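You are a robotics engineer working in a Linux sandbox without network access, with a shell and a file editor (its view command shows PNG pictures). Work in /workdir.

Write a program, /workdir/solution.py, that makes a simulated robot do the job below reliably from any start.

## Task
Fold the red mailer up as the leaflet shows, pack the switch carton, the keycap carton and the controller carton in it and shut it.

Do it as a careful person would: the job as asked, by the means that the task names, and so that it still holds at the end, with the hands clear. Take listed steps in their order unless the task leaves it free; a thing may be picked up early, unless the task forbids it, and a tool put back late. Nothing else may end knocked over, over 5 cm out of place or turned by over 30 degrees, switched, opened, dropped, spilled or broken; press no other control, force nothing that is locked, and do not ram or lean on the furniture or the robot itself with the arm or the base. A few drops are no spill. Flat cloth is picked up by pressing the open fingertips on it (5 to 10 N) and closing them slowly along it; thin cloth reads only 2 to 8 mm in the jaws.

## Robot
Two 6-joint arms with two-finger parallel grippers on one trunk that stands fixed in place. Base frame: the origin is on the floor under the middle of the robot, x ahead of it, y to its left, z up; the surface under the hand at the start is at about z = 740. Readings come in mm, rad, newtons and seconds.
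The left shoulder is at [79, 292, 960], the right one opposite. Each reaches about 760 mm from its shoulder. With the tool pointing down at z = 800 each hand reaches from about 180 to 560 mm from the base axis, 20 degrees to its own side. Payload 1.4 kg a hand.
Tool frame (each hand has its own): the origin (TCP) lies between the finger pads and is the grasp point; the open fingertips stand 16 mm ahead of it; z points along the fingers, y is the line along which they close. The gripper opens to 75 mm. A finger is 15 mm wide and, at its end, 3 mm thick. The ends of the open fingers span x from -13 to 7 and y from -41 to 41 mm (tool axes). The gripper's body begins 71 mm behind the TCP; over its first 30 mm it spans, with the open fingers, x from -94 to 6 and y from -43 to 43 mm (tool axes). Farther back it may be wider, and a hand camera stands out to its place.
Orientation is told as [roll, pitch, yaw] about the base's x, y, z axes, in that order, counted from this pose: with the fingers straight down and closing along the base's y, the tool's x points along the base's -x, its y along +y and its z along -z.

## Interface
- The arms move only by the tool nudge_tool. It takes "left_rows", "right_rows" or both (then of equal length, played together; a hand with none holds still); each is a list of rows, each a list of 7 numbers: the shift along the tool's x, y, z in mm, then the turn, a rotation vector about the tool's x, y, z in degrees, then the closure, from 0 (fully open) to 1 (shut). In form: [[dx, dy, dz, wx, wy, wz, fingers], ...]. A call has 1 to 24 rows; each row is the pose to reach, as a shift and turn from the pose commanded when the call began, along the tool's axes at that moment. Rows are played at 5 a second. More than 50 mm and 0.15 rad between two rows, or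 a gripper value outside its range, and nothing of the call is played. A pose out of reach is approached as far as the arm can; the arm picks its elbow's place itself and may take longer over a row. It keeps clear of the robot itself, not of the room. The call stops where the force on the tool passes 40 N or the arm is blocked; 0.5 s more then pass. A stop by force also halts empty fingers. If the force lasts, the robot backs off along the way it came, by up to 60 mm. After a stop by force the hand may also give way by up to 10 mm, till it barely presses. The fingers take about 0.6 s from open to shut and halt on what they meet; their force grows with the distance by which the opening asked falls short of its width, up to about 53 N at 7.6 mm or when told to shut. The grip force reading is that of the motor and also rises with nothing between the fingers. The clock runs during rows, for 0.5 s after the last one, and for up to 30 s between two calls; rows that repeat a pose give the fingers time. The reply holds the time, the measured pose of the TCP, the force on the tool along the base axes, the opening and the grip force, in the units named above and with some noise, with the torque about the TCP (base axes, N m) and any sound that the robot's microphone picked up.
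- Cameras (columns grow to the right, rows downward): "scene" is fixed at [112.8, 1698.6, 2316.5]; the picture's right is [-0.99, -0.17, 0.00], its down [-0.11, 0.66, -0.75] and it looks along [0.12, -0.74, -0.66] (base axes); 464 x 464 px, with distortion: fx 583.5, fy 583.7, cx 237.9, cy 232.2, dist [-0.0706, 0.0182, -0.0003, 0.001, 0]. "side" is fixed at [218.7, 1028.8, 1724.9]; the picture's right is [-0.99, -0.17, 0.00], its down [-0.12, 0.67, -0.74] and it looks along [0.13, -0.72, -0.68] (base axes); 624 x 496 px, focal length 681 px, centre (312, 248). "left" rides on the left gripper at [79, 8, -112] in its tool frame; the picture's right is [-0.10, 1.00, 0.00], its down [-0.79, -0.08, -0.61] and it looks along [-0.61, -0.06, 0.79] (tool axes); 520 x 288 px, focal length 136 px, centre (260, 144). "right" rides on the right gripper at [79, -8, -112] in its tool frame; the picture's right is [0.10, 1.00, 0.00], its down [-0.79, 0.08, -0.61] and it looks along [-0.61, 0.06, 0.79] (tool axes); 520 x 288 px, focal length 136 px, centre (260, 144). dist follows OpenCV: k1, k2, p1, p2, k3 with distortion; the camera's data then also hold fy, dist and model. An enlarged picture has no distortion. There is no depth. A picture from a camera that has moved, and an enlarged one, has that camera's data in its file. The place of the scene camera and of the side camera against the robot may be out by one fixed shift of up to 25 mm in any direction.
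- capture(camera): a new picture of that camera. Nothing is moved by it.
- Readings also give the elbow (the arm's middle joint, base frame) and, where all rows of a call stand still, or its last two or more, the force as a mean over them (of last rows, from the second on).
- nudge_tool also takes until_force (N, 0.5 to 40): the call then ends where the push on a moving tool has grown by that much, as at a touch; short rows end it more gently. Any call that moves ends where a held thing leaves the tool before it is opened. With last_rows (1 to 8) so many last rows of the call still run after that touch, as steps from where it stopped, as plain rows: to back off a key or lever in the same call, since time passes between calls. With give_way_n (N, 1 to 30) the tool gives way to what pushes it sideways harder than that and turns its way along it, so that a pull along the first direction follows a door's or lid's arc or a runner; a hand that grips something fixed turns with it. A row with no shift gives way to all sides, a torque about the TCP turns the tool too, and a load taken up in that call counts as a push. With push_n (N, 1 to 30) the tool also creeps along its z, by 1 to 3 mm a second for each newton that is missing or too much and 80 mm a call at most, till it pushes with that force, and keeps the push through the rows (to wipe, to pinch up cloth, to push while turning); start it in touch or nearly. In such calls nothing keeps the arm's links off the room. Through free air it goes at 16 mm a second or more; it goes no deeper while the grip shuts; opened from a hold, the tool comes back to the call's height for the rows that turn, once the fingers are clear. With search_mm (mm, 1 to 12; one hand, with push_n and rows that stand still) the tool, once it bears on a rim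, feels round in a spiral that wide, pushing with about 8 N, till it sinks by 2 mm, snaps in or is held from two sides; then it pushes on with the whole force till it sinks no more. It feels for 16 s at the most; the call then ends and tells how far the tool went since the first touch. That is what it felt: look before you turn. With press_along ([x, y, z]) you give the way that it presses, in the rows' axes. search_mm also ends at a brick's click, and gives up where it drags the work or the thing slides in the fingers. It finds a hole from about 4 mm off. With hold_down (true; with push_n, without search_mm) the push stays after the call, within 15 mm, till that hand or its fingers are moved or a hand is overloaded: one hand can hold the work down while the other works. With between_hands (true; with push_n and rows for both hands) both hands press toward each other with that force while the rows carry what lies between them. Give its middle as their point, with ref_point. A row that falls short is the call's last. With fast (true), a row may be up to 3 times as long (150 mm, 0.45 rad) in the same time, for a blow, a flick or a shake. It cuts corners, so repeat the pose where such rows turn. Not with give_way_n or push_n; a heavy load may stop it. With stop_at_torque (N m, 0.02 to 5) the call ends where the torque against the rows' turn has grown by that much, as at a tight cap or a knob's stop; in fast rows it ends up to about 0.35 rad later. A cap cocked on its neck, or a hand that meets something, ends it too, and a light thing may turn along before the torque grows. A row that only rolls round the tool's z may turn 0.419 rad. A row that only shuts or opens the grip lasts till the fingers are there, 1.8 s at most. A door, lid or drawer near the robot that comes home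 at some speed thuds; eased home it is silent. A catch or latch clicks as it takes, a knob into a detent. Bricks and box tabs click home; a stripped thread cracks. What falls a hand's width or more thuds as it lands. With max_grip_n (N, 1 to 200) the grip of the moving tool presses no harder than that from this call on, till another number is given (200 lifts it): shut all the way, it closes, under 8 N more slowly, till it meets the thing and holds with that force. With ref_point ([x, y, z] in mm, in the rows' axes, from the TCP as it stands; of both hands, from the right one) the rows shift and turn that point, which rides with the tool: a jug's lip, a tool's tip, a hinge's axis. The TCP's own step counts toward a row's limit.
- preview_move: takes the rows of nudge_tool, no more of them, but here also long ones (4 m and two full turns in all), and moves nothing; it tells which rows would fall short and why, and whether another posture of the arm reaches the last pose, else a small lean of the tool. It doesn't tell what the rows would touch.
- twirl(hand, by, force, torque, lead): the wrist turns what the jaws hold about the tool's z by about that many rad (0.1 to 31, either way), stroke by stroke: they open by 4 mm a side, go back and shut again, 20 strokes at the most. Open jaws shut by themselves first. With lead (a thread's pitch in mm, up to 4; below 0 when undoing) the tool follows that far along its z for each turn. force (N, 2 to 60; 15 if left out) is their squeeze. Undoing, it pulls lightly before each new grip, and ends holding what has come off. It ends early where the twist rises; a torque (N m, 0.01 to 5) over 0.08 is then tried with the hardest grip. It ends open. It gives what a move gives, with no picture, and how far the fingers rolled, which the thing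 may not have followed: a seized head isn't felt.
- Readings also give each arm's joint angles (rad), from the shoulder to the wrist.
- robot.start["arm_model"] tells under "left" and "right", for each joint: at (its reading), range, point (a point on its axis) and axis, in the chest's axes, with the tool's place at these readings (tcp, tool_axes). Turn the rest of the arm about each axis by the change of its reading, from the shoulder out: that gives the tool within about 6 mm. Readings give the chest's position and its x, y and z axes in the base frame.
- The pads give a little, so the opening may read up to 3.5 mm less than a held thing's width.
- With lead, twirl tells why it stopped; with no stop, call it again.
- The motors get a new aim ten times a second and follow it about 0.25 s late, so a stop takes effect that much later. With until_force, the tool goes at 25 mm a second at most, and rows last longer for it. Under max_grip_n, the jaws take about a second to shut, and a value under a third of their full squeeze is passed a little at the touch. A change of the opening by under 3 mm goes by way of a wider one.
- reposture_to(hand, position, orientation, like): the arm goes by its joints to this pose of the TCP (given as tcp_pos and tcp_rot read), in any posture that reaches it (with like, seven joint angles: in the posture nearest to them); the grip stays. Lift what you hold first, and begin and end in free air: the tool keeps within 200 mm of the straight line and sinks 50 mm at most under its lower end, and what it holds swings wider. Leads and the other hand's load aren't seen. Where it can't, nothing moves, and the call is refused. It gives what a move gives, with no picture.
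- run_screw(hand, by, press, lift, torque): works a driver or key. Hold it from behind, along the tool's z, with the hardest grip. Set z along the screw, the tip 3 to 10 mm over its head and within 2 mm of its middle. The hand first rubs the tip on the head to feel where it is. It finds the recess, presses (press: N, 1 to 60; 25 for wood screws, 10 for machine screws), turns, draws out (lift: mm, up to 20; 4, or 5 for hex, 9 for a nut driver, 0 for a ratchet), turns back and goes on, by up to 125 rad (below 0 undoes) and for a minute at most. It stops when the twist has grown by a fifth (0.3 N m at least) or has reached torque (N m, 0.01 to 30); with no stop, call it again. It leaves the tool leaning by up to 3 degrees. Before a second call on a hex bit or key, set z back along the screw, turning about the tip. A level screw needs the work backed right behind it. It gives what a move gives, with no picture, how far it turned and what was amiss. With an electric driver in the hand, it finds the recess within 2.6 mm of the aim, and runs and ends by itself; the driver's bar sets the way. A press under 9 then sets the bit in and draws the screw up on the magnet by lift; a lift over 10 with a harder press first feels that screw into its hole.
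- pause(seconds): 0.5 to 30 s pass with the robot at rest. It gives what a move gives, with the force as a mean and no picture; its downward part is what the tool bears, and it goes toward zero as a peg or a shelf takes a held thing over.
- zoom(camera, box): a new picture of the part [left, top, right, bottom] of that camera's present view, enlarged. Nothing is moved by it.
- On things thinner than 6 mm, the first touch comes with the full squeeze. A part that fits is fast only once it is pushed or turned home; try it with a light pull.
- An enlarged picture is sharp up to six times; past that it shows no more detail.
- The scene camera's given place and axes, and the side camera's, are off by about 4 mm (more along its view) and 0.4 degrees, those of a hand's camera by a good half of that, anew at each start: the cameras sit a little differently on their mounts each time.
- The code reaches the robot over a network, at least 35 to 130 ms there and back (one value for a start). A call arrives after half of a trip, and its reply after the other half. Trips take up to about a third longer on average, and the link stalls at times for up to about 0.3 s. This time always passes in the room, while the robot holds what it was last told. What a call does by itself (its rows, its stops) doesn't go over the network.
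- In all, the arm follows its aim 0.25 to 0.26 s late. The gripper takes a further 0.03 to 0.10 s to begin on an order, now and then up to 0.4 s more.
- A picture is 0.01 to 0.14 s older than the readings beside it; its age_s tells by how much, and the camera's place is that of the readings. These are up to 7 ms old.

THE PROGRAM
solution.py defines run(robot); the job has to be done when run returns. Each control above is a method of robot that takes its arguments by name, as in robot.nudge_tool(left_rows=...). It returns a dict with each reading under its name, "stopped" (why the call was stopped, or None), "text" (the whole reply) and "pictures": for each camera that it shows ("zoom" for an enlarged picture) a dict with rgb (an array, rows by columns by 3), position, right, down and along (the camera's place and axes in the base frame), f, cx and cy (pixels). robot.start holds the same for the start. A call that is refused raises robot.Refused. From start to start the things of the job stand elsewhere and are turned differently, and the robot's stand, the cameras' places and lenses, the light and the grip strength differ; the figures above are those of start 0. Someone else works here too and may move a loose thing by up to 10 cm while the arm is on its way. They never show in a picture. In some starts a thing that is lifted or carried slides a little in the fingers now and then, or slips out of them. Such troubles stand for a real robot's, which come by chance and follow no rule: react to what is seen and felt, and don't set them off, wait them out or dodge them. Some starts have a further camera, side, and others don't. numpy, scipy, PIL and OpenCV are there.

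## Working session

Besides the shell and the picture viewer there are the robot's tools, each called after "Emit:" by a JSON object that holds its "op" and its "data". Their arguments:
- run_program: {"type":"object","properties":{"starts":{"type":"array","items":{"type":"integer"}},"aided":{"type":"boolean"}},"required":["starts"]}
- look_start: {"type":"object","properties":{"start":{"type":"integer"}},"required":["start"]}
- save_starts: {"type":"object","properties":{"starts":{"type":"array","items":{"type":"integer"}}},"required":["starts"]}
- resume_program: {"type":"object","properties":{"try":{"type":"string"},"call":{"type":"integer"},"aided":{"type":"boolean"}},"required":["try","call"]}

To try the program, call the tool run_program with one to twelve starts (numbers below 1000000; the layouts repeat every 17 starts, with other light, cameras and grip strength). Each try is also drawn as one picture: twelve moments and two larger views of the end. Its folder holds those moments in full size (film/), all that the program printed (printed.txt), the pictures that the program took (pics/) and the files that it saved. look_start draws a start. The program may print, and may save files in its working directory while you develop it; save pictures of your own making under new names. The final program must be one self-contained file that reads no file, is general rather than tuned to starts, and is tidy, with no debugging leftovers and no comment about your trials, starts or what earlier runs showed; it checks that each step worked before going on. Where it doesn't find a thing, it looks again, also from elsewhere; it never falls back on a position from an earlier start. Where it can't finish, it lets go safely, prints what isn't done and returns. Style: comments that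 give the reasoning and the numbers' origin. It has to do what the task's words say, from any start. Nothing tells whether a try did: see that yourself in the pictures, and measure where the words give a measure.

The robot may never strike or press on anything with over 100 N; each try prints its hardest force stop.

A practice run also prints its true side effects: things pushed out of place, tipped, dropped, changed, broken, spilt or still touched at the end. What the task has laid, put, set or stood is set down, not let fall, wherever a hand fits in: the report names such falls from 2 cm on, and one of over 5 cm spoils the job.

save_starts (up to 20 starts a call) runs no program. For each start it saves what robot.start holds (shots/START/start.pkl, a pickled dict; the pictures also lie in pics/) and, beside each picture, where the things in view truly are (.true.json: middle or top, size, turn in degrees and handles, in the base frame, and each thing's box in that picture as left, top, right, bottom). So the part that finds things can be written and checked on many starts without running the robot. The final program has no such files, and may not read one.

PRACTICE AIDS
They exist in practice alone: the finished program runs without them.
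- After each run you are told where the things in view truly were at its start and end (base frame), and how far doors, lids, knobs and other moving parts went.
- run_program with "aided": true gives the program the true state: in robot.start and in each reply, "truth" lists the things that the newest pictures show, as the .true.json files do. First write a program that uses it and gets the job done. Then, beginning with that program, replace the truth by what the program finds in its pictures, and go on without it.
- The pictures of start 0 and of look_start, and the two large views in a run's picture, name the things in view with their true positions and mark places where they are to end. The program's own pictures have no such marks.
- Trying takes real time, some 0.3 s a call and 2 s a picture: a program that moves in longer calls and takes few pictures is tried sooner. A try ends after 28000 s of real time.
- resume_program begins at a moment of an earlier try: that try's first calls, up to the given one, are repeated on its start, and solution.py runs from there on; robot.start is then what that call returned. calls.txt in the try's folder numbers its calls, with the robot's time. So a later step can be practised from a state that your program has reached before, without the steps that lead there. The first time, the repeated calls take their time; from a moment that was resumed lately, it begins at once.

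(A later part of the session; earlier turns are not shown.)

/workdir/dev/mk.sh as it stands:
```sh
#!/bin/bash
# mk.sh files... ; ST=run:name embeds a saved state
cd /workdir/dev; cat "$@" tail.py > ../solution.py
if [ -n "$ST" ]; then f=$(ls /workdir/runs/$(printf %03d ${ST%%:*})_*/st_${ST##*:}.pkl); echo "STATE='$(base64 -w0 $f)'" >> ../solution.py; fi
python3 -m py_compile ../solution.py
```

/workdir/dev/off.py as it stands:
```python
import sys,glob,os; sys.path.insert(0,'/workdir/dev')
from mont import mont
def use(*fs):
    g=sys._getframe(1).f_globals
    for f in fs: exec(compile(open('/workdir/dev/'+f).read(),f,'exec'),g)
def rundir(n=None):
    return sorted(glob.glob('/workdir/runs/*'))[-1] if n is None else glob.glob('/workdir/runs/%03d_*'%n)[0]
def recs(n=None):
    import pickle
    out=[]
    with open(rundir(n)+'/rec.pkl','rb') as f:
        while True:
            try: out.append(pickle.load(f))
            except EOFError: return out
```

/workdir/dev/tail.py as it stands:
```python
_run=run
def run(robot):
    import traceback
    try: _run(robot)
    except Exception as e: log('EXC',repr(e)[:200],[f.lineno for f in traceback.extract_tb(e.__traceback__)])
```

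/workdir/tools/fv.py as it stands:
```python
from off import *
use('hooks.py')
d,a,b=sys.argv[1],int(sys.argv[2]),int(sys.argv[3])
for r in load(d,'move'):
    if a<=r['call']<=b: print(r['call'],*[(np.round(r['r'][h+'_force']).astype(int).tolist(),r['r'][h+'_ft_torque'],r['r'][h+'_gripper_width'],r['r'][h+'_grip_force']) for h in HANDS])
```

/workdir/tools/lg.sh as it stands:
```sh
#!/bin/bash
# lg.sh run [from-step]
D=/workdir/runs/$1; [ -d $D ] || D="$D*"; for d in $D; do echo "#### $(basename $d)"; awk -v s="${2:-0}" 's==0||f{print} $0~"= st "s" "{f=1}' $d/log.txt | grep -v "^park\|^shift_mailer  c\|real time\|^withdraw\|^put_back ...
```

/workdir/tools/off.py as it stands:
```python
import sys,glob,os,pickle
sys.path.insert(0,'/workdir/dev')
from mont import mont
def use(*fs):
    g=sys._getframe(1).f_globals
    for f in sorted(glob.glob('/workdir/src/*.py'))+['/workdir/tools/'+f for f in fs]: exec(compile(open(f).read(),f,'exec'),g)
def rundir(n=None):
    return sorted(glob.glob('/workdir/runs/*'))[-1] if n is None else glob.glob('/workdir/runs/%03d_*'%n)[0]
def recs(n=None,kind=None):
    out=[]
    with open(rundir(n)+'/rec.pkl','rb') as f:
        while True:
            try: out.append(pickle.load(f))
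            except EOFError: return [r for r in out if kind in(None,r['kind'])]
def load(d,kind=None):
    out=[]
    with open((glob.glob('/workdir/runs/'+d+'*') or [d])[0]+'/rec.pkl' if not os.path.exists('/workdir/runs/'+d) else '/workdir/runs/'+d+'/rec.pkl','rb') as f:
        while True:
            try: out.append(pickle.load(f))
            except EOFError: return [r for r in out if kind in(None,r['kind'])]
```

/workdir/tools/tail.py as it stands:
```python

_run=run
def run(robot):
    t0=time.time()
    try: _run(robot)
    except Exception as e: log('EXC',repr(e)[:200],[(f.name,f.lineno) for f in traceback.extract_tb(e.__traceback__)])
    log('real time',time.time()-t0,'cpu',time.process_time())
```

```bash
cd /workdir; ls; ls runs | tail -20; grep -c "left the tool" runs/102_*/log.txt; W=250 tools/lg.sh 102_start197 9 | head -60
```

```text
__pycache__
dev
ortho0.py
pics
runs
shots
solution.py
src
start0
tools
099_start177
099_start178
099_start179
099_start181
099_start182
099_start184
100_start170
101_start172
102_start170
102_start178
102_start187
102_start188
102_start190
102_start191
102_start194
102_start197
102_start199
102_start200
102_start202
102_start203
runs/102_start170/log.txt:0
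runs/102_start178/log.txt:0
runs/102_start187/log.txt:0
runs/102_start188/log.txt:0
runs/102_start190/log.txt:0
runs/102_start191/log.txt:0
runs/102_start194/log.txt:0
runs/102_start197/log.txt:0
runs/102_start199/log.txt:0
runs/102_start200/log.txt:0
runs/102_start202/log.txt:0
runs/102_start203/log.txt:0
#### 102_start197
 <188 click>
roll_side right c192 click > c199 [0.008 @434 2 -89 front=84/84? back=87/89? ro=89/90 rw=7/-1 [st10
XX roll_side left call 206 stopped in row 6 (left hand):  40 N > c221 [0.001 @371 -22 -87 front=83/83? back=87/88? lo=16/17 rw=7/-1 > c228 [0.012 @422 0 -90 rw=7/-1 <240 click>
roll_side left c244 click > c251 [0.008 @427 3 -90 front=84/84? back=86/87? lo=90/90 rw=7/-1 [st11
pick switch c260 p25 g62 w37.2 s 540 322 (-2 18 2)
pack switch c265  > c268 [0.013 @426 3 -90 rw=7/-1
  in_tray True switch uvz [-54.   1.  12. yaw -2 tilt 0 [st12
pick keycap c273 p25 g64 w38.9 k 481 -376 (21 15 2)
pack keycap c278  > c281 [0.014 @426 3 -90 rw=7/-1
  in_tray True keycap uvz [50. -2. 11. yaw 1 tilt 0 [st13
pick controller c286 p25 g56 w31.3 c 376 -376 (22 12 2)
pack controller c291  > c294 [0.013 @426 3 -90 rw=7/-1
  in_tray True controller uvz [-1. -3. 11. yaw 0 tilt 0 [st14
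fold_tuck  c300  > c303 [0.011 @431 1 -89 tuck=48/49? [st15
lead_wings_in  c315  > c318 [0.003 @428 -1 -88 lid=41/39? tuck=39/39? lw=85/87 rw=89/87 [st16
lead_tuck_in  c337  > c344 [0.005 @430 0 -88 front=92/84? lid=91/91? tuck=85/88? lw=85/89 rw=89/88 [st17
```

```bash
cd /workdir; wc src/*.py; cat tools/mk.sh; awk 'length>120' src/*.py
```

```text
  120   408  2966 src/a_base.py
  286  1845 14887 src/b_arm.py
   82   508  4003 src/c_model.py
  170  1380  9695 src/d_see.py
  101   694  5308 src/e_cal.py
  142   879  6500 src/f_look.py
  205  1514 10761 src/g_cartons.py
  318  2533 17990 src/h_tray.py
   50   325  2404 src/i_pack.py
  145  1125  8182 src/j_lid.py
   95   539  4525 src/k_main.py
 1714 11750 87221 total
#!/bin/bash
# mk.sh [experiment.py [run:state ...]] ; no argument: the final program
cd /workdir
if [ -z "$1" ]; then cat src/*.py > solution.py; else
cat src/*.py tools/hooks.py tools/trace.py tools/$1 tools/tail.py > solution.py; shift
if [ -n "$1" ]; then s=""; for a in "$@"; do s="$s $(base64 -w0 runs/${a%%:*}/st_${a##*:}.pkl)"; done; echo "STATE='$s'" >> solution.py; fi; fi
python3 -m py_compile solution.py
```

```bash
cd /workdir; tools/mk.sh; cp solution.py dev/final_103.py; wc solution.py; grep -n "truth\|open(\|pickle\|imwrite" solution.py; cd tools; python3 fv.py 102_start197 199 210
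```

```text
 1714 11750 87221 solution.py
199 ([4, 0, 0], [0.03, 0.02, -0.07], 0.1, 46.1) ([4, 0, 0], [0.02, 0.02, 0.03], 0.0, 20.3)
200 ([1, 1, 0], [-0.04, 0.05, 0.02], 0.1, 45.7) ([-3, -3, 22], [0.41, -0.16, 0.07], 29.8, 0.0)
201 ([2, 0, 0], [0.01, 0.0, -0.04], 0.1, 45.8) ([-4, -2, 11], [0.19, -0.13, -0.02], 30.0, 0.1)
202 ([1, -1, 0], [0.0, 0.03, -0.02], 0.1, 45.8) ([-1, -1, 10], [0.01, -0.03, 0.0], 8.8, 38.8)
203 ([-1, -1, 1], [-0.03, -0.04, -0.01], 0.1, 46.1) ([0, 0, 6], [-0.03, -0.1, -0.02], 8.8, 39.2)
204 ([1, 0, 2], [0.03, 0.06, 0.03], 0.1, 46.0) ([0, 1, 5], [-0.08, -0.1, -0.06], 8.8, 38.8)
205 ([2, 1, -1], [-0.06, 0.03, -0.05], 0.1, 46.3) ([-6, -4, 21], [0.54, -0.75, -0.03], 8.9, 38.8)
206 ([0, 1, 1], [-0.05, 0.01, -0.01], 0.1, 0.1) ([1, 0, 0], [0.15, 0.07, -0.13], 8.8, 38.7)
207 ([1, 2, 1], [0.02, 0.01, 0.0], 0.1, 0.1) ([1, 0, 0], [0.01, -0.06, -0.04], 38.5, 0.1)
208 ([-1, 0, -1], [-0.04, -0.05, 0.0], 0.1, 0.1) ([-1, -2, -1], [0.12, 0.05, 0.07], 38.7, 0.1)
209 ([0, 1, 0], [-0.02, -0.01, -0.06], 0.1, 0.0) ([0, 0, -1], [0.01, 0.01, 0.03], 38.7, 0.7)
210 ([2, 0, -1], [0.02, 0.0, 0.01], 0.1, 0.1) ([1, 0, 0], [-0.04, 0.02, 0.01], 38.7, 0.1)
```

Emit:
{"op": "run_program", "data": {"starts": [306,307,308,309,310,311,312,313,314]}}

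```text
start 306: the program ran to its end; ended at 658 s after 323 calls; force stops 0; side effects: none; picture: runs/103_start306/film.png
truly, at the start (base frame, mm): red mailer middle [309.0, 72.0, 741.0], turned -105.0 degrees; switch carton middle [330.0, 392.0, 749.0], turned 172.0 degrees; red mailer inside top [313.0, 71.0, 743.0], turned -105.0 degrees; keycap carton middle [537.0, -183.0, 748.0], turned -163.0 degrees; controller carton middle [434.0, -224.0, 748.0], turned -14.0 degrees; red mailer right wall top middle [270.0, -78.0, 741.0], turned to -0.0 degrees (shut 90.0, open 0.0); red mailer right inner wall middle [262.0, -108.0, 741.0], turned to -0.0 degrees (shut 90.0, open 0.0); red mailer right back ear middle [357.0, -57.0, 741.0], turned to 0.0 degrees (shut 90.0, open 0.0); red mailer right outer wall middle [278.0, -47.0, 741.0], turned to -0.0 degrees (shut 90.0, open 0.0); red mailer right lid wing middle [437.0, -69.0, 741.0], turned to 0.0 degrees (shut 90.0, open 0.0); red mailer right front ear middle [204.0, -17.0, 741.0], turned to -0.0 degrees (shut 90.0, open 0.0); red mailer left wall top middle [348.0, 222.0, 741.0], turned to -0.0 degrees (shut 90.0, open 0.0); red mailer left inner wall middle [357.0, 252.0, 741.0], turned to -0.0 degrees (shut 90.0, open 0.0); red mailer left outer wall middle [340.0, 190.0, 741.0], turned to -0.0 degrees (shut 90.0, open 0.0); red mailer back wall middle [387.0, 51.0, 741.0], turned to -0.0 degrees (shut 90.0, open 0.0); red mailer left front ear middle [261.0, 201.0, 741.0], turned to -0.0 degrees (shut 90.0, open 0.0)
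truly, at the end (base frame, mm): red mailer middle [444.0, -2.0, 741.0], turned -88.0 degrees; switch carton middle [444.0, 52.0, 752.0], turned 178.0 degrees; red mailer inside top [448.0, -2.0, 743.0], turned -88.0 degrees; keycap carton middle [445.0, -55.0, 751.0], turned -176.0 degrees; controller carton middle [442.0, -2.0, 751.0], turned 2.0 degrees; red mailer right wall top middle [447.0, -92.0, 800.0], turned to 88.3 degrees (shut 90.0, open 0.0); red mailer left wall top middle [442.0, 88.0, 800.0], turned to 86.7 degrees (shut 90.0, open 0.0); red mailer right front ear middle [415.0, -93.0, 771.0], turned to 89.4 degrees (shut 90.0, open 0.0); red mailer right outer wall middle [447.0, -96.0, 771.0], turned to 89.6 degrees (shut 90.0, open 0.0); red mailer left outer wall middle [442.0, 91.0, 771.0], turned to 89.5 degrees (shut 90.0, open 0.0); red mailer left front ear middle [410.0, 87.0, 771.0], turned to 89.4 degrees (shut 90.0, open 0.0); red mailer right inner wall middle [447.0, -89.0, 772.0], turned to 92.1 degrees (shut 90.0, open 0.0); red mailer right lid wing middle [448.0, -85.0, 776.0], turned to 87.7 degrees (shut 90.0, open 0.0); red mailer left inner wall middle [442.0, 84.0, 772.0], turned to 92.6 degrees (shut 90.0, open 0.0); red mailer left lid wing middle [443.0, 80.0, 776.0], turned to 88.9 degrees (shut 90.0, open 0.0); red mailer left back ear middle [470.0, 89.0, 769.0], turned to 89.4 degrees (shut 90.0, open 0.0)
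truly, parts that move: red mailer right wall top turns from 90 (shut) to 0 (open) degrees: -0 at the start, -0.2 to 93 on the way, 88.3 at the end; red mailer right inner wall turns from 90 (shut) to 0 (open) degrees: -0 at the start, -0 to 112 on the way, 92.1 at the end; red mailer right back ear turns from 90 (shut) to 0 (open) degrees: 0 at the start, -6.4 to 140.1 on the way, 89.5 at the end; red mailer right outer wall turns from 90 (shut) to 0 (open) degrees: -0 at the start, -0 to 90.4 on the way, 89.6 at the end; red mailer right lid wing turns from 90 (shut) to 0 (open) degrees: 0 at the start, -1.1 to 90.7 on the way, 87.7 at the end; red mailer right front ear turns from 90 (shut) to 0 (open) degrees: -0 at the start, -12.4 to 147.8 on the way, 89.4 at the end; red mailer left wall top turns from 90 (shut) to 0 (open) degrees: -0 at the start, -0.2 to 94.1 on the way, 86.7 at the end; red mailer left inner wall turns from 90 (shut) to 0 (open) degrees: -0 at the start, -0 to 107.1 on the way, 92.6 at the end
The mailer is folded, packed and shut.

start 307: the program ran to its end; ended at 631 s after 324 calls; force stops 0; side effects: none; picture: runs/103_start307/film.png
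truly, at the start (base frame, mm): red mailer middle [280.0, -50.0, 741.0], turned -65.0 degrees; switch carton middle [542.0, 194.0, 749.0], turned 102.0 degrees; red mailer inside top [284.0, -48.0, 743.0], turned -65.0 degrees; keycap carton middle [513.0, -329.0, 748.0], turned -41.0 degrees; controller carton middle [401.0, -313.0, 748.0], turned -67.0 degrees; red mailer left outer wall middle [228.0, 61.0, 741.0], turned to -0.0 degrees (shut 90.0, open 0.0); red mailer left back ear middle [303.0, 85.0, 741.0], turned to 0.0 degrees (shut 90.0, open 0.0); red mailer left wall top middle [214.0, 90.0, 741.0], turned to -0.0 degrees (shut 90.0, open 0.0); red mailer back wall middle [353.0, -15.0, 741.0], turned to -0.0 degrees (shut 90.0, open 0.0); red mailer left front ear middle [161.0, 17.0, 741.0], turned to -0.0 degrees (shut 90.0, open 0.0); red mailer left inner wall middle [200.0, 118.0, 741.0], turned to -0.0 degrees (shut 90.0, open 0.0); red mailer front wall middle [208.0, -85.0, 741.0], turned to 0.0 degrees (shut 90.0, open 0.0); red mailer left lid wing middle [380.0, 112.0, 741.0], turned to 0.0 degrees (shut 90.0, open 0.0); red mailer lid middle [424.0, 19.0, 741.0], turned to -0.0 degrees (shut 90.0, open 0.0); red mailer right inner wall middle [361.0, -218.0, 741.0], turned to -0.0 degrees (shut 90.0, open 0.0); red mailer right wall top middle [347.0, -190.0, 741.0], turned to -0.0 degrees (shut 90.0, open 0.0)
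truly, at the end (base frame, mm): red mailer middle [420.0, -7.0, 741.0], turned -88.0 degrees; switch carton middle [418.0, 47.0, 752.0], turned -1.0 degrees; keycap carton middle [420.0, -60.0, 751.0], turned 3.0 degrees; controller carton middle [420.0, -4.0, 751.0], turned 2.0 degrees; red mailer left wall top middle [417.0, 83.0, 800.0], turned to 86.4 degrees (shut 90.0, open 0.0); red mailer right wall top middle [423.0, -97.0, 799.0], turned to 93.8 degrees (shut 90.0, open 0.0); red mailer left outer wall middle [417.0, 87.0, 771.0], turned to 89.5 degrees (shut 90.0, open 0.0); red mailer right outer wall middle [423.0, -100.0, 771.0], turned to 89.6 degrees (shut 90.0, open 0.0); red mailer right front ear middle [391.0, -98.0, 771.0], turned to 89.4 degrees (shut 90.0, open 0.0); red mailer left front ear middle [386.0, 82.0, 771.0], turned to 89.4 degrees (shut 90.0, open 0.0); red mailer left inner wall middle [417.0, 80.0, 772.0], turned to 92.8 degrees (shut 90.0, open 0.0); red mailer left lid wing middle [418.0, 76.0, 776.0], turned to 88.9 degrees (shut 90.0, open 0.0); red mailer right lid wing middle [423.0, -89.0, 776.0], turned to 88.1 degrees (shut 90.0, open 0.0); red mailer right inner wall middle [423.0, -93.0, 771.0], turned to 86.3 degrees (shut 90.0, open 0.0); red mailer right back ear middle [451.0, -96.0, 769.0], turned to 89.5 degrees (shut 90.0, open 0.0); red mailer lid middle [420.0, -7.0, 797.0], turned to 91.4 degrees (shut 90.0, open 0.0)
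truly, parts that move: red mailer left outer wall turns from 90 (shut) to 0 (open) degrees: -0 at the start, -0.1 to 90.4 on the way, 89.5 at the end; red mailer left back ear turns from 90 (shut) to 0 (open) degrees: 0 at the start, -6.5 to 141 on the way, 89.4 at the end; red mailer left wall top turns from 90 (shut) to 0 (open) degrees: -0 at the start, -0.2 to 93.9 on the way, 86.4 at the end; red mailer back wall turns from 90 (shut) to 0 (open) degrees: -0 at the start, -0 to 91.3 on the way, 91.3 at the end; red mailer left front ear turns from 90 (shut) to 0 (open) degrees: -0 at the start, -10.7 to 151.2 on the way, 89.4 at the end; red mailer left inner wall turns from 90 (shut) to 0 (open) degrees: -0 at the start, -0.1 to 112.1 on the way, 92.8 at the end; red mailer front wall turns from 90 (shut) to 0 (open) degrees: 0 at the start, 0 to 140 on the way, 84.8 at the end; red mailer left lid wing turns from 90 (shut) to 0 (open) degrees: 0 at the start, -0.6 to 91.1 on the way, 88.9 at the end
The mailer is folded, packed and shut.

start 308: the program ran to its end; ended at 710 s after 365 calls; force stops 0; side effects: none; picture: runs/103_start308/film.png
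truly, at the start (base frame, mm): red mailer middle [439.0, 47.0, 741.0], turned -107.0 degrees; switch carton middle [582.0, 276.0, 749.0], turned 173.0 degrees; red mailer inside top [443.0, 46.0, 743.0], turned -107.0 degrees; keycap carton middle [680.0, -217.0, 748.0], turned -28.0 degrees; controller carton middle [452.0, -271.0, 748.0], turned 31.0 degrees; red mailer right inner wall middle [383.0, -131.0, 741.0], turned to -0.0 degrees (shut 90.0, open 0.0); red mailer right wall top middle [393.0, -101.0, 741.0], turned to -0.0 degrees (shut 90.0, open 0.0); red mailer right outer wall middle [402.0, -70.0, 741.0], turned to -0.0 degrees (shut 90.0, open 0.0); red mailer right front ear middle [330.0, -37.0, 741.0], turned to -0.0 degrees (shut 90.0, open 0.0); red mailer right back ear middle [481.0, -84.0, 741.0], turned to 0.0 degrees (shut 90.0, open 0.0); red mailer left front ear middle [397.0, 178.0, 741.0], turned to -0.0 degrees (shut 90.0, open 0.0); red mailer front wall middle [362.0, 71.0, 741.0], turned to 0.0 degrees (shut 90.0, open 0.0); red mailer right lid wing middle [561.0, -99.0, 741.0], turned to 0.0 degrees (shut 90.0, open 0.0); red mailer left outer wall middle [475.0, 164.0, 741.0], turned to -0.0 degrees (shut 90.0, open 0.0); red mailer back wall middle [516.0, 23.0, 741.0], turned to -0.0 degrees (shut 90.0, open 0.0); red mailer left wall top middle [485.0, 195.0, 741.0], turned to -0.0 degrees (shut 90.0, open 0.0)
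truly, at the end (base frame, mm): red mailer middle [424.0, -11.0, 741.0], turned -90.0 degrees; switch carton middle [425.0, 44.0, 752.0], turned 179.0 degrees; red mailer inside top [428.0, -11.0, 743.0], turned -90.0 degrees; keycap carton middle [423.0, -62.0, 751.0], turned 2.0 degrees; controller carton middle [421.0, -8.0, 751.0], turned 1.0 degrees; red mailer left wall top middle [424.0, 80.0, 800.0], turned to 86.8 degrees (shut 90.0, open 0.0); red mailer right wall top middle [425.0, -101.0, 799.0], turned to 93.3 degrees (shut 90.0, open 0.0); red mailer left outer wall middle [424.0, 83.0, 771.0], turned to 89.5 degrees (shut 90.0, open 0.0); red mailer right outer wall middle [425.0, -104.0, 771.0], turned to 89.5 degrees (shut 90.0, open 0.0); red mailer right front ear middle [393.0, -101.0, 771.0], turned to 89.4 degrees (shut 90.0, open 0.0); red mailer left front ear middle [392.0, 79.0, 771.0], turned to 89.4 degrees (shut 90.0, open 0.0); red mailer left inner wall middle [424.0, 76.0, 772.0], turned to 92.5 degrees (shut 90.0, open 0.0); red mailer left lid wing middle [425.0, 72.0, 776.0], turned to 88.9 degrees (shut 90.0, open 0.0); red mailer right lid wing middle [426.0, -93.0, 776.0], turned to 88.7 degrees (shut 90.0, open 0.0); red mailer right inner wall middle [425.0, -97.0, 771.0], turned to 86.2 degrees (shut 90.0, open 0.0); red mailer left back ear middle [452.0, 80.0, 769.0], turned to 89.4 degrees (shut 90.0, open 0.0)
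truly, parts that move: red mailer right inner wall turns from 90 (shut) to 0 (open) degrees: -0 at the start, -0 to 111.4 on the way, 86.2 at the end; red mailer right wall top turns from 90 (shut) to 0 (open) degrees: -0 at the start, -0.2 to 94.1 on the way, 93.3 at the end; red mailer right outer wall turns from 90 (shut) to 0 (open) degrees: -0 at the start, -0 to 90.4 on the way, 89.5 at the end; red mailer right front ear turns from 90 (shut) to 0 (open) degrees: -0 at the start, -12.2 to 153.9 on the way, 89.4 at the end; red mailer right back ear turns from 90 (shut) to 0 (open) degrees: 0 at the start, -6.3 to 139.2 on the way, 89.5 at the end; red mailer left front ear turns from 90 (shut) to 0 (open) degrees: -0 at the start, -12.2 to 149.2 on the way, 89.4 at the end; red mailer front wall turns from 90 (shut) to 0 (open) degrees: 0 at the start, 0 to 140.7 on the way, 84.8 at the end; red mailer right lid wing turns from 90 (shut) to 0 (open) degrees: 0 at the start, 0 to 90.9 on the way, 88.7 at the end
While trying to pack the switch carton: the switch carton caught on something
The mailer is folded, packed and shut.

start 309: the program ran to its end; ended at 635 s after 327 calls; force stops 0; side effects: none; picture: runs/103_start309/film.png
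truly, at the start (base frame, mm): red mailer middle [313.0, 25.0, 741.0], turned -89.0 degrees; switch carton middle [493.0, 246.0, 749.0], turned -125.0 degrees; red mailer inside top [317.0, 25.0, 743.0], turned -89.0 degrees; keycap carton middle [352.0, -318.0, 748.0], turned -103.0 degrees; controller carton middle [471.0, -212.0, 748.0], turned -173.0 degrees; red mailer right inner wall middle [317.0, -161.0, 741.0], turned to -0.0 degrees (shut 90.0, open 0.0); red mailer left outer wall middle [309.0, 147.0, 741.0], turned to -0.0 degrees (shut 90.0, open 0.0); red mailer right wall top middle [316.0, -130.0, 741.0], turned to -0.0 degrees (shut 90.0, open 0.0); red mailer right outer wall middle [316.0, -97.0, 741.0], turned to -0.0 degrees (shut 90.0, open 0.0); red mailer left wall top middle [309.0, 180.0, 741.0], turned to -0.0 degrees (shut 90.0, open 0.0); red mailer left back ear middle [389.0, 139.0, 741.0], turned to 0.0 degrees (shut 90.0, open 0.0); red mailer left front ear middle [231.0, 135.0, 741.0], turned to -0.0 degrees (shut 90.0, open 0.0); red mailer right back ear middle [394.0, -85.0, 741.0], turned to 0.0 degrees (shut 90.0, open 0.0); red mailer back wall middle [393.0, 27.0, 741.0], turned to -0.0 degrees (shut 90.0, open 0.0); red mailer front wall middle [232.0, 23.0, 741.0], turned to 0.0 degrees (shut 90.0, open 0.0); red mailer left inner wall middle [308.0, 211.0, 741.0], turned to -0.0 degrees (shut 90.0, open 0.0)
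truly, at the end (base frame, mm): red mailer middle [422.0, -6.0, 741.0], turned -88.0 degrees; switch carton middle [419.0, 46.0, 752.0], turned -179.0 degrees; red mailer inside top [426.0, -6.0, 743.0], turned -88.0 degrees; keycap carton middle [422.0, -58.0, 751.0], turned -177.0 degrees; controller carton middle [420.0, -5.0, 751.0], turned -178.0 degrees; red mailer left wall top middle [418.0, 84.0, 800.0], turned to 85.7 degrees (shut 90.0, open 0.0); red mailer right wall top middle [425.0, -96.0, 799.0], turned to 94.1 degrees (shut 90.0, open 0.0); red mailer left outer wall middle [418.0, 88.0, 771.0], turned to 89.5 degrees (shut 90.0, open 0.0); red mailer right front ear middle [394.0, -97.0, 771.0], turned to 89.4 degrees (shut 90.0, open 0.0); red mailer right outer wall middle [426.0, -99.0, 771.0], turned to 89.6 degrees (shut 90.0, open 0.0); red mailer left front ear middle [386.0, 83.0, 771.0], turned to 89.4 degrees (shut 90.0, open 0.0); red mailer left inner wall middle [418.0, 81.0, 772.0], turned to 93.6 degrees (shut 90.0, open 0.0); red mailer right lid wing middle [426.0, -89.0, 776.0], turned to 87.7 degrees (shut 90.0, open 0.0); red mailer right inner wall middle [425.0, -93.0, 771.0], turned to 86.4 degrees (shut 90.0, open 0.0); red mailer left lid wing middle [419.0, 77.0, 776.0], turned to 88.9 degrees (shut 90.0, open 0.0); red mailer left back ear middle [446.0, 85.0, 769.0], turned to 89.4 degrees (shut 90.0, open 0.0)
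truly, parts that move: red mailer right inner wall turns from 90 (shut) to 0 (open) degrees: -0 at the start, -0 to 111 on the way, 86.4 at the end; red mailer left outer wall turns from 90 (shut) to 0 (open) degrees: -0 at the start, -0.1 to 90.4 on the way, 89.5 at the end; red mailer right wall top turns from 90 (shut) to 0 (open) degrees: -0 at the start, -0.2 to 94.1 on the way, 94.1 at the end; red mailer right outer wall turns from 90 (shut) to 0 (open) degrees: -0 at the start, -0 to 90.4 on the way, 89.6 at the end; red mailer left wall top turns from 90 (shut) to 0 (open) degrees: -0 at the start, -0.2 to 95.4 on the way, 85.7 at the end; red mailer left back ear turns from 90 (shut) to 0 (open) degrees: 0 at the start, -6.3 to 138.5 on the way, 89.4 at the end; red mailer left front ear turns from 90 (shut) to 0 (open) degrees: -0 at the start, -11.6 to 150.7 on the way, 89.4 at the end; red mailer right back ear turns from 90 (shut) to 0 (open) degrees: 0 at the start, -6.3 to 142.5 on the way, 89.5 at the end
The mailer is folded, packed and shut.

start 310: the program ran to its end; ended at 680 s after 345 calls; force stops 0; side effects: none; picture: runs/103_start310/film.png
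truly, at the start (base frame, mm): red mailer middle [339.0, -17.0, 741.0], turned -67.0 degrees; switch carton middle [428.0, 232.0, 749.0], turned -150.0 degrees; red mailer inside top [343.0, -16.0, 743.0], turned -67.0 degrees; keycap carton middle [439.0, -286.0, 748.0], turned 158.0 degrees; controller carton middle [204.0, -381.0, 748.0], turned 86.0 degrees; red mailer left outer wall middle [291.0, 95.0, 741.0], turned to -0.0 degrees (shut 90.0, open 0.0); red mailer left back ear middle [368.0, 117.0, 741.0], turned to 0.0 degrees (shut 90.0, open 0.0); red mailer left wall top middle [278.0, 125.0, 741.0], turned to -0.0 degrees (shut 90.0, open 0.0); red mailer right front ear middle [311.0, -152.0, 741.0], turned to -0.0 degrees (shut 90.0, open 0.0); red mailer right wall top middle [400.0, -160.0, 741.0], turned to -0.0 degrees (shut 90.0, open 0.0); red mailer right inner wall middle [413.0, -189.0, 741.0], turned to -0.0 degrees (shut 90.0, open 0.0); red mailer left inner wall middle [266.0, 154.0, 741.0], turned to -0.0 degrees (shut 90.0, open 0.0); red mailer right outer wall middle [388.0, -130.0, 741.0], turned to -0.0 degrees (shut 90.0, open 0.0); red mailer left front ear middle [222.0, 55.0, 741.0], turned to -0.0 degrees (shut 90.0, open 0.0); red mailer back wall middle [414.0, 15.0, 741.0], turned to -0.0 degrees (shut 90.0, open 0.0); red mailer left lid wing middle [446.0, 140.0, 741.0], turned to 0.0 degrees (shut 90.0, open 0.0)
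truly, at the end (base frame, mm): red mailer middle [432.0, 0.0, 741.0], turned -90.0 degrees; switch carton middle [430.0, 52.0, 752.0], turned 180.0 degrees; red mailer inside top [436.0, 0.0, 743.0], turned -90.0 degrees; keycap carton middle [429.0, -51.0, 751.0], turned -179.0 degrees; controller carton middle [428.0, 2.0, 751.0], turned 0.0 degrees; red mailer left wall top middle [431.0, 90.0, 800.0], turned to 87.5 degrees (shut 90.0, open 0.0); red mailer right wall top middle [432.0, -90.0, 799.0], turned to 94.7 degrees (shut 90.0, open 0.0); red mailer left outer wall middle [431.0, 93.0, 771.0], turned to 89.5 degrees (shut 90.0, open 0.0); red mailer left front ear middle [400.0, 90.0, 771.0], turned to 89.4 degrees (shut 90.0, open 0.0); red mailer right outer wall middle [433.0, -94.0, 771.0], turned to 89.6 degrees (shut 90.0, open 0.0); red mailer right front ear middle [401.0, -91.0, 771.0], turned to 89.4 degrees (shut 90.0, open 0.0); red mailer left inner wall middle [431.0, 86.0, 772.0], turned to 91.8 degrees (shut 90.0, open 0.0); red mailer left lid wing middle [432.0, 82.0, 776.0], turned to 88.9 degrees (shut 90.0, open 0.0); red mailer right lid wing middle [433.0, -83.0, 776.0], turned to 88.4 degrees (shut 90.0, open 0.0); red mailer right inner wall middle [432.0, -87.0, 771.0], turned to 85.1 degrees (shut 90.0, open 0.0); red mailer left back ear middle [460.0, 90.0, 769.0], turned to 89.4 degrees (shut 90.0, open 0.0)
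truly, parts that move: red mailer left outer wall turns from 90 (shut) to 0 (open) degrees: -0 at the start, -0.1 to 90.4 on the way, 89.5 at the end; red mailer left back ear turns from 90 (shut) to 0 (open) degrees: 0 at the start, -5.9 to 140.7 on the way, 89.4 at the end; red mailer left wall top turns from 90 (shut) to 0 (open) degrees: -0 at the start, -0.2 to 94.9 on the way, 87.5 at the end; red mailer right front ear turns from 90 (shut) to 0 (open) degrees: -0 at the start, -12.7 to 148.5 on the way, 89.4 at the end; red mailer right wall top turns from 90 (shut) to 0 (open) degrees: -0 at the start, -0.2 to 94.8 on the way, 94.7 at the end; red mailer right inner wall turns from 90 (shut) to 0 (open) degrees: -0 at the start, -0 to 110.9 on the way, 85.1 at the end; red mailer left inner wall turns from 90 (shut) to 0 (open) degrees: -0 at the start, -0.1 to 112.7 on the way, 91.8 at the end; red mailer right outer wall turns from 90 (shut) to 0 (open) degrees: -0 at the start, -0 to 90.4 on the way, 89.6 at the end
The mailer is folded, packed and shut.

start 311: the program ran to its end; ended at 639 s after 323 calls; force stops 0; side effects: none; picture: runs/103_start311/film.png
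truly, at the start (base frame, mm): red mailer middle [402.0, -94.0, 741.0], turned -83.0 degrees; switch carton middle [464.0, 201.0, 749.0], turned 40.0 degrees; red mailer inside top [406.0, -93.0, 743.0], turned -83.0 degrees; keycap carton middle [483.0, -429.0, 748.0], turned 98.0 degrees; controller carton middle [359.0, -440.0, 748.0], turned 160.0 degrees; red mailer right front ear middle [338.0, -215.0, 741.0], turned to -0.0 degrees (shut 90.0, open 0.0); red mailer right inner wall middle [426.0, -279.0, 741.0], turned to -0.0 degrees (shut 90.0, open 0.0); red mailer right wall top middle [422.0, -247.0, 741.0], turned to -0.0 degrees (shut 90.0, open 0.0); red mailer right outer wall middle [418.0, -215.0, 741.0], turned to -0.0 degrees (shut 90.0, open 0.0); red mailer front wall middle [323.0, -104.0, 741.0], turned to 0.0 degrees (shut 90.0, open 0.0); red mailer right back ear middle [495.0, -195.0, 741.0], turned to 0.0 degrees (shut 90.0, open 0.0); red mailer left inner wall middle [379.0, 91.0, 741.0], turned to -0.0 degrees (shut 90.0, open 0.0); red mailer left front ear middle [310.0, 8.0, 741.0], turned to -0.0 degrees (shut 90.0, open 0.0); red mailer back wall middle [482.0, -84.0, 741.0], turned to -0.0 degrees (shut 90.0, open 0.0); red mailer left wall top middle [383.0, 60.0, 741.0], turned to -0.0 degrees (shut 90.0, open 0.0); red mailer right lid wing middle [574.0, -176.0, 741.0], turned to 0.0 degrees (shut 90.0, open 0.0)
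truly, at the end (base frame, mm): red mailer middle [445.0, 1.0, 741.0], turned -89.0 degrees; switch carton middle [444.0, 52.0, 752.0], turned 0.0 degrees; red mailer inside top [449.0, 1.0, 743.0], turned -89.0 degrees; keycap carton middle [446.0, -52.0, 751.0], turned -176.0 degrees; controller carton middle [442.0, 0.0, 751.0], turned -178.0 degrees; red mailer left wall top middle [442.0, 91.0, 800.0], turned to 87.9 degrees (shut 90.0, open 0.0); red mailer right wall top middle [447.0, -90.0, 800.0], turned to 88.8 degrees (shut 90.0, open 0.0); red mailer right front ear middle [415.0, -90.0, 771.0], turned to 89.4 degrees (shut 90.0, open 0.0); red mailer left outer wall middle [442.0, 94.0, 771.0], turned to 89.5 degrees (shut 90.0, open 0.0); red mailer left front ear middle [410.0, 90.0, 771.0], turned to 89.4 degrees (shut 90.0, open 0.0); red mailer right outer wall middle [447.0, -93.0, 771.0], turned to 89.6 degrees (shut 90.0, open 0.0); red mailer left inner wall middle [442.0, 87.0, 772.0], turned to 91.4 degrees (shut 90.0, open 0.0); red mailer right inner wall middle [447.0, -86.0, 771.0], turned to 91.6 degrees (shut 90.0, open 0.0); red mailer left lid wing middle [444.0, 83.0, 776.0], turned to 88.9 degrees (shut 90.0, open 0.0); red mailer right lid wing middle [448.0, -82.0, 776.0], turned to 87.7 degrees (shut 90.0, open 0.0); red mailer left back ear middle [471.0, 91.0, 769.0], turned to 89.4 degrees (shut 90.0, open 0.0)
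truly, parts that move: red mailer right front ear turns from 90 (shut) to 0 (open) degrees: -0 at the start, -12.2 to 149.9 on the way, 89.4 at the end; red mailer right inner wall turns from 90 (shut) to 0 (open) degrees: -0 at the start, -0 to 110.4 on the way, 91.6 at the end; red mailer right wall top turns from 90 (shut) to 0 (open) degrees: -0 at the start, -0.2 to 93.1 on the way, 88.8 at the end; red mailer right outer wall turns from 90 (shut) to 0 (open) degrees: -0 at the start, -0 to 90.4 on the way, 89.6 at the end; red mailer front wall turns from 90 (shut) to 0 (open) degrees: 0 at the start, 0 to 140.7 on the way, 83.7 at the end; red mailer right back ear turns from 90 (shut) to 0 (open) degrees: 0 at the start, -6.7 to 143 on the way, 89.5 at the end; red mailer left inner wall turns from 90 (shut) to 0 (open) degrees: -0 at the start, -0 to 110.1 on the way, 91.4 at the end; red mailer left front ear turns from 90 (shut) to 0 (open) degrees: -0 at the start, -12.2 to 152.2 on the way, 89.4 at the end
The mailer is folded, packed and shut.

start 312: the program ran to its end; ended at 634 s after 323 calls; force stops 0; side effects: none; picture: runs/103_start312/film.png
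truly, at the start (base frame, mm): red mailer middle [267.0, -15.0, 741.0], turned -90.0 degrees; switch carton middle [481.0, 258.0, 749.0], turned 28.0 degrees; red mailer inside top [271.0, -15.0, 743.0], turned -90.0 degrees; keycap carton middle [305.0, -359.0, 748.0], turned 104.0 degrees; controller carton middle [474.0, -413.0, 748.0], turned -112.0 degrees; red mailer left outer wall middle [268.0, 107.0, 741.0], turned to -0.0 degrees (shut 90.0, open 0.0); red mailer back wall middle [348.0, -16.0, 741.0], turned to -0.0 degrees (shut 90.0, open 0.0); red mailer front wall middle [187.0, -15.0, 741.0], turned to 0.0 degrees (shut 90.0, open 0.0); red mailer left back ear middle [347.0, 97.0, 741.0], turned to 0.0 degrees (shut 90.0, open 0.0); red mailer left front ear middle [189.0, 97.0, 741.0], turned to -0.0 degrees (shut 90.0, open 0.0); red mailer left wall top middle [268.0, 139.0, 741.0], turned to -0.0 degrees (shut 90.0, open 0.0); red mailer left inner wall middle [268.0, 171.0, 741.0], turned to -0.0 degrees (shut 90.0, open 0.0); red mailer right outer wall middle [267.0, -138.0, 741.0], turned to -0.0 degrees (shut 90.0, open 0.0); red mailer lid middle [427.0, -16.0, 741.0], turned to -0.0 degrees (shut 90.0, open 0.0); red mailer right back ear middle [346.0, -128.0, 741.0], turned to 0.0 degrees (shut 90.0, open 0.0); red mailer left lid wing middle [428.0, 87.0, 741.0], turned to 0.0 degrees (shut 90.0, open 0.0)
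truly, at the end (base frame, mm): red mailer middle [427.0, 1.0, 741.0], turned -89.0 degrees; switch carton middle [428.0, 52.0, 752.0], turned 1.0 degrees; red mailer inside top [431.0, 1.0, 743.0], turned -89.0 degrees; keycap carton middle [427.0, -51.0, 751.0], turned -178.0 degrees; controller carton middle [423.0, 2.0, 751.0], turned -179.0 degrees; red mailer right wall top middle [430.0, -89.0, 799.0], turned to 94.1 degrees (shut 90.0, open 0.0); red mailer left wall top middle [425.0, 92.0, 800.0], turned to 87.7 degrees (shut 90.0, open 0.0); red mailer right outer wall middle [430.0, -92.0, 771.0], turned to 89.6 degrees (shut 90.0, open 0.0); red mailer right front ear middle [398.0, -90.0, 771.0], turned to 89.4 degrees (shut 90.0, open 0.0); red mailer left outer wall middle [425.0, 95.0, 771.0], turned to 89.5 degrees (shut 90.0, open 0.0); red mailer left front ear middle [394.0, 91.0, 771.0], turned to 89.4 degrees (shut 90.0, open 0.0); red mailer right lid wing middle [430.0, -81.0, 776.0], turned to 87.8 degrees (shut 90.0, open 0.0); red mailer right inner wall middle [429.0, -86.0, 771.0], turned to 86.3 degrees (shut 90.0, open 0.0); red mailer left inner wall middle [425.0, 88.0, 772.0], turned to 91.6 degrees (shut 90.0, open 0.0); red mailer left lid wing middle [426.0, 84.0, 776.0], turned to 88.9 degrees (shut 90.0, open 0.0); red mailer left back ear middle [454.0, 92.0, 769.0], turned to 89.4 degrees (shut 90.0, open 0.0)
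truly, parts that move: red mailer left outer wall turns from 90 (shut) to 0 (open) degrees: -0 at the start, -0.1 to 90.4 on the way, 89.5 at the end; red mailer back wall turns from 90 (shut) to 0 (open) degrees: -0 at the start, -0 to 91.3 on the way, 91.3 at the end; red mailer front wall turns from 90 (shut) to 0 (open) degrees: 0 at the start, 0 to 140.5 on the way, 84.8 at the end; red mailer left back ear turns from 90 (shut) to 0 (open) degrees: 0 at the start, -6.7 to 140.3 on the way, 89.4 at the end; red mailer left front ear turns from 90 (shut) to 0 (open) degrees: -0 at the start, -11.8 to 151.3 on the way, 89.4 at the end; red mailer left wall top turns from 90 (shut) to 0 (open) degrees: -0 at the start, -0.2 to 93.7 on the way, 87.7 at the end; red mailer left inner wall turns from 90 (shut) to 0 (open) degrees: -0 at the start, -0 to 111.7 on the way, 91.6 at the end; red mailer right outer wall turns from 90 (shut) to 0 (open) degrees: -0 at the start, -0 to 90.4 on the way, 89.6 at the end
The mailer is folded, packed and shut.

start 313: the program ran to its end; ended at 673 s after 337 calls; force stops 0; side effects: none; picture: runs/103_start313/film.png
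truly, at the start (base frame, mm): red mailer middle [390.0, -100.0, 741.0], turned 30.0 degrees; switch carton middle [564.0, 121.0, 749.0], turned -76.0 degrees; red mailer inside top [388.0, -97.0, 743.0], turned 30.0 degrees; keycap carton middle [475.0, -419.0, 748.0], turned -166.0 degrees; controller carton middle [343.0, -302.0, 748.0], turned -64.0 degrees; red mailer lid middle [311.0, 39.0, 741.0], turned to -0.0 degrees (shut 90.0, open 0.0); red mailer left lid wing middle [221.0, -12.0, 741.0], turned to 0.0 degrees (shut 90.0, open 0.0); red mailer tuck flap middle [274.0, 104.0, 741.0], turned to -0.0 degrees (shut 90.0, open 0.0); red mailer back wall middle [350.0, -30.0, 741.0], turned to -0.0 degrees (shut 90.0, open 0.0); red mailer left back ear middle [253.0, -87.0, 741.0], turned to 0.0 degrees (shut 90.0, open 0.0); red mailer right lid wing middle [401.0, 90.0, 741.0], turned to 0.0 degrees (shut 90.0, open 0.0); red mailer left front ear middle [331.0, -224.0, 741.0], turned to -0.0 degrees (shut 90.0, open 0.0); red mailer right back ear middle [449.0, 24.0, 741.0], turned to 0.0 degrees (shut 90.0, open 0.0); red mailer left wall top middle [255.0, -177.0, 741.0], turned to -0.0 degrees (shut 90.0, open 0.0); red mailer left outer wall middle [283.0, -161.0, 741.0], turned to -0.0 degrees (shut 90.0, open 0.0); red mailer left inner wall middle [228.0, -192.0, 741.0], turned to -0.0 degrees (shut 90.0, open 0.0)
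truly, at the end (base frame, mm): red mailer middle [430.0, -7.0, 741.0], turned -90.0 degrees; switch carton middle [430.0, 46.0, 752.0], turned -1.0 degrees; keycap carton middle [432.0, -59.0, 751.0], turned -180.0 degrees; controller carton middle [432.0, -7.0, 751.0], turned 0.0 degrees; red mailer left wall top middle [430.0, 83.0, 800.0], turned to 88.2 degrees (shut 90.0, open 0.0); red mailer right wall top middle [430.0, -97.0, 799.0], turned to 92.5 degrees (shut 90.0, open 0.0); red mailer left outer wall middle [430.0, 87.0, 771.0], turned to 89.5 degrees (shut 90.0, open 0.0); red mailer right front ear middle [399.0, -97.0, 771.0], turned to 89.4 degrees (shut 90.0, open 0.0); red mailer left front ear middle [398.0, 83.0, 771.0], turned to 89.4 degrees (shut 90.0, open 0.0); red mailer right outer wall middle [430.0, -100.0, 771.0], turned to 89.5 degrees (shut 90.0, open 0.0); red mailer left inner wall middle [430.0, 80.0, 772.0], turned to 91.1 degrees (shut 90.0, open 0.0); red mailer left lid wing middle [431.0, 76.0, 776.0], turned to 88.9 degrees (shut 90.0, open 0.0); red mailer right inner wall middle [430.0, -94.0, 771.0], turned to 87.5 degrees (shut 90.0, open 0.0); red mailer left back ear middle [458.0, 83.0, 769.0], turned to 89.4 degrees (shut 90.0, open 0.0); red mailer right back ear middle [459.0, -97.0, 769.0], turned to 89.5 degrees (shut 90.0, open 0.0); red mailer lid middle [430.0, -7.0, 797.0], turned to 91.3 degrees (shut 90.0, open 0.0)
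truly, parts that move: red mailer lid turns from 90 (shut) to 0 (open) degrees: -0 at the start, -1.9 to 91.4 on the way, 91.3 at the end; red mailer left lid wing turns from 90 (shut) to 0 (open) degrees: 0 at the start, -0.7 to 90.5 on the way, 88.9 at the end; red mailer tuck flap turns from 90 (shut) to 0 (open) degrees: -0 at the start, -1.2 to 114.8 on the way, 88.1 at the end; red mailer back wall turns from 90 (shut) to 0 (open) degrees: -0 at the start, -0 to 91.3 on the way, 91.3 at the end; red mailer left back ear turns from 90 (shut) to 0 (open) degrees: 0 at the start, -7.4 to 140.5 on the way, 89.4 at the end; red mailer right lid wing turns from 90 (shut) to 0 (open) degrees: 0 at the start, -1.3 to 93.1 on the way, 88.2 at the end; red mailer left front ear turns from 90 (shut) to 0 (open) degrees: -0 at the start, -10.9 to 153.1 on the way, 89.4 at the end; red mailer right back ear turns from 90 (shut) to 0 (open) degrees: 0 at the start, -7.4 to 141.6 on the way, 89.5 at the end
The mailer is folded, packed and shut.

start 314: the program ran to its end; ended at 631 s after 316 calls; force stops 0; side effects: none; picture: runs/103_start314/film.png
truly, at the start (base frame, mm): red mailer middle [336.0, 47.0, 741.0], turned -117.0 degrees; switch carton middle [546.0, 211.0, 749.0], turned -101.0 degrees; red mailer inside top [340.0, 45.0, 743.0], turned -117.0 degrees; keycap carton middle [482.0, -353.0, 748.0], turned -162.0 degrees; controller carton middle [521.0, -196.0, 748.0], turned 172.0 degrees; red mailer front wall middle [265.0, 83.0, 741.0], turned to 0.0 degrees (shut 90.0, open 0.0); red mailer left front ear middle [316.0, 183.0, 741.0], turned to -0.0 degrees (shut 90.0, open 0.0); red mailer left outer wall middle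 [392.0, 156.0, 741.0], turned to -0.0 degrees (shut 90.0, open 0.0); red mailer left wall top middle [406.0, 185.0, 741.0], turned to -0.0 degrees (shut 90.0, open 0.0); red mailer back wall middle [408.0, 10.0, 741.0], turned to -0.0 degrees (shut 90.0, open 0.0); red mailer left back ear middle [458.0, 111.0, 741.0], turned to 0.0 degrees (shut 90.0, open 0.0); red mailer left inner wall middle [420.0, 213.0, 741.0], turned to -0.0 degrees (shut 90.0, open 0.0); red mailer right front ear middle [215.0, -18.0, 741.0], turned to -0.0 degrees (shut 90.0, open 0.0); red mailer right outer wall middle [281.0, -63.0, 741.0], turned to -0.0 degrees (shut 90.0, open 0.0); red mailer right back ear middle [356.0, -89.0, 741.0], turned to 0.0 degrees (shut 90.0, open 0.0); red mailer lid middle [479.0, -25.0, 741.0], turned to -0.0 degrees (shut 90.0, open 0.0)
truly, at the end (base frame, mm): red mailer middle [447.0, 3.0, 741.0], turned -89.0 degrees; switch carton middle [448.0, 56.0, 752.0], turned -180.0 degrees; red mailer inside top [451.0, 3.0, 743.0], turned -89.0 degrees; controller carton middle [445.0, 5.0, 751.0], turned -178.0 degrees; red mailer right wall top middle [449.0, -87.0, 799.0], turned to 94.3 degrees (shut 90.0, open 0.0); red mailer left wall top middle [446.0, 93.0, 800.0], turned to 86.7 degrees (shut 90.0, open 0.0); red mailer right outer wall middle [449.0, -90.0, 771.0], turned to 89.6 degrees (shut 90.0, open 0.0); red mailer right front ear middle [417.0, -87.0, 771.0], turned to 89.4 degrees (shut 90.0, open 0.0); red mailer left outer wall middle [446.0, 97.0, 771.0], turned to 89.5 degrees (shut 90.0, open 0.0); red mailer left front ear middle [414.0, 93.0, 771.0], turned to 89.4 degrees (shut 90.0, open 0.0); red mailer right lid wing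 middle [450.0, -80.0, 776.0], turned to 87.7 degrees (shut 90.0, open 0.0); red mailer right inner wall middle [449.0, -84.0, 771.0], turned to 86.2 degrees (shut 90.0, open 0.0); red mailer left inner wall middle [446.0, 90.0, 772.0], turned to 92.6 degrees (shut 90.0, open 0.0); red mailer left lid wing middle [447.0, 86.0, 776.0], turned to 88.9 degrees (shut 90.0, open 0.0); red mailer right back ear middle [477.0, -86.0, 769.0], turned to 89.5 degrees (shut 90.0, open 0.0); red mailer left back ear middle [474.0, 94.0, 769.0], turned to 89.4 degrees (shut 90.0, open 0.0)
truly, parts that move: red mailer front wall turns from 90 (shut) to 0 (open) degrees: 0 at the start, 0 to 141.8 on the way, 84.9 at the end; red mailer left front ear turns from 90 (shut) to 0 (open) degrees: -0 at the start, -14.6 to 147.6 on the way, 89.4 at the end; red mailer left outer wall turns from 90 (shut) to 0 (open) degrees: -0 at the start, -0.1 to 90.4 on the way, 89.5 at the end; red mailer left wall top turns from 90 (shut) to 0 (open) degrees: -0 at the start, -0.1 to 95.9 on the way, 86.7 at the end; red mailer back wall turns from 90 (shut) to 0 (open) degrees: -0 at the start, -0 to 91.3 on the way, 91.3 at the end; red mailer left back ear turns from 90 (shut) to 0 (open) degrees: 0 at the start, -6.7 to 143.9 on the way, 89.4 at the end; red mailer left inner wall turns from 90 (shut) to 0 (open) degrees: -0 at the start, -0.1 to 110.4 on the way, 92.6 at the end; red mailer right front ear turns from 90 (shut) to 0 (open) degrees: -0 at the start, -14.6 to 150.8 on the way, 89.4 at the end
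The mailer is folded, packed and shut.
```

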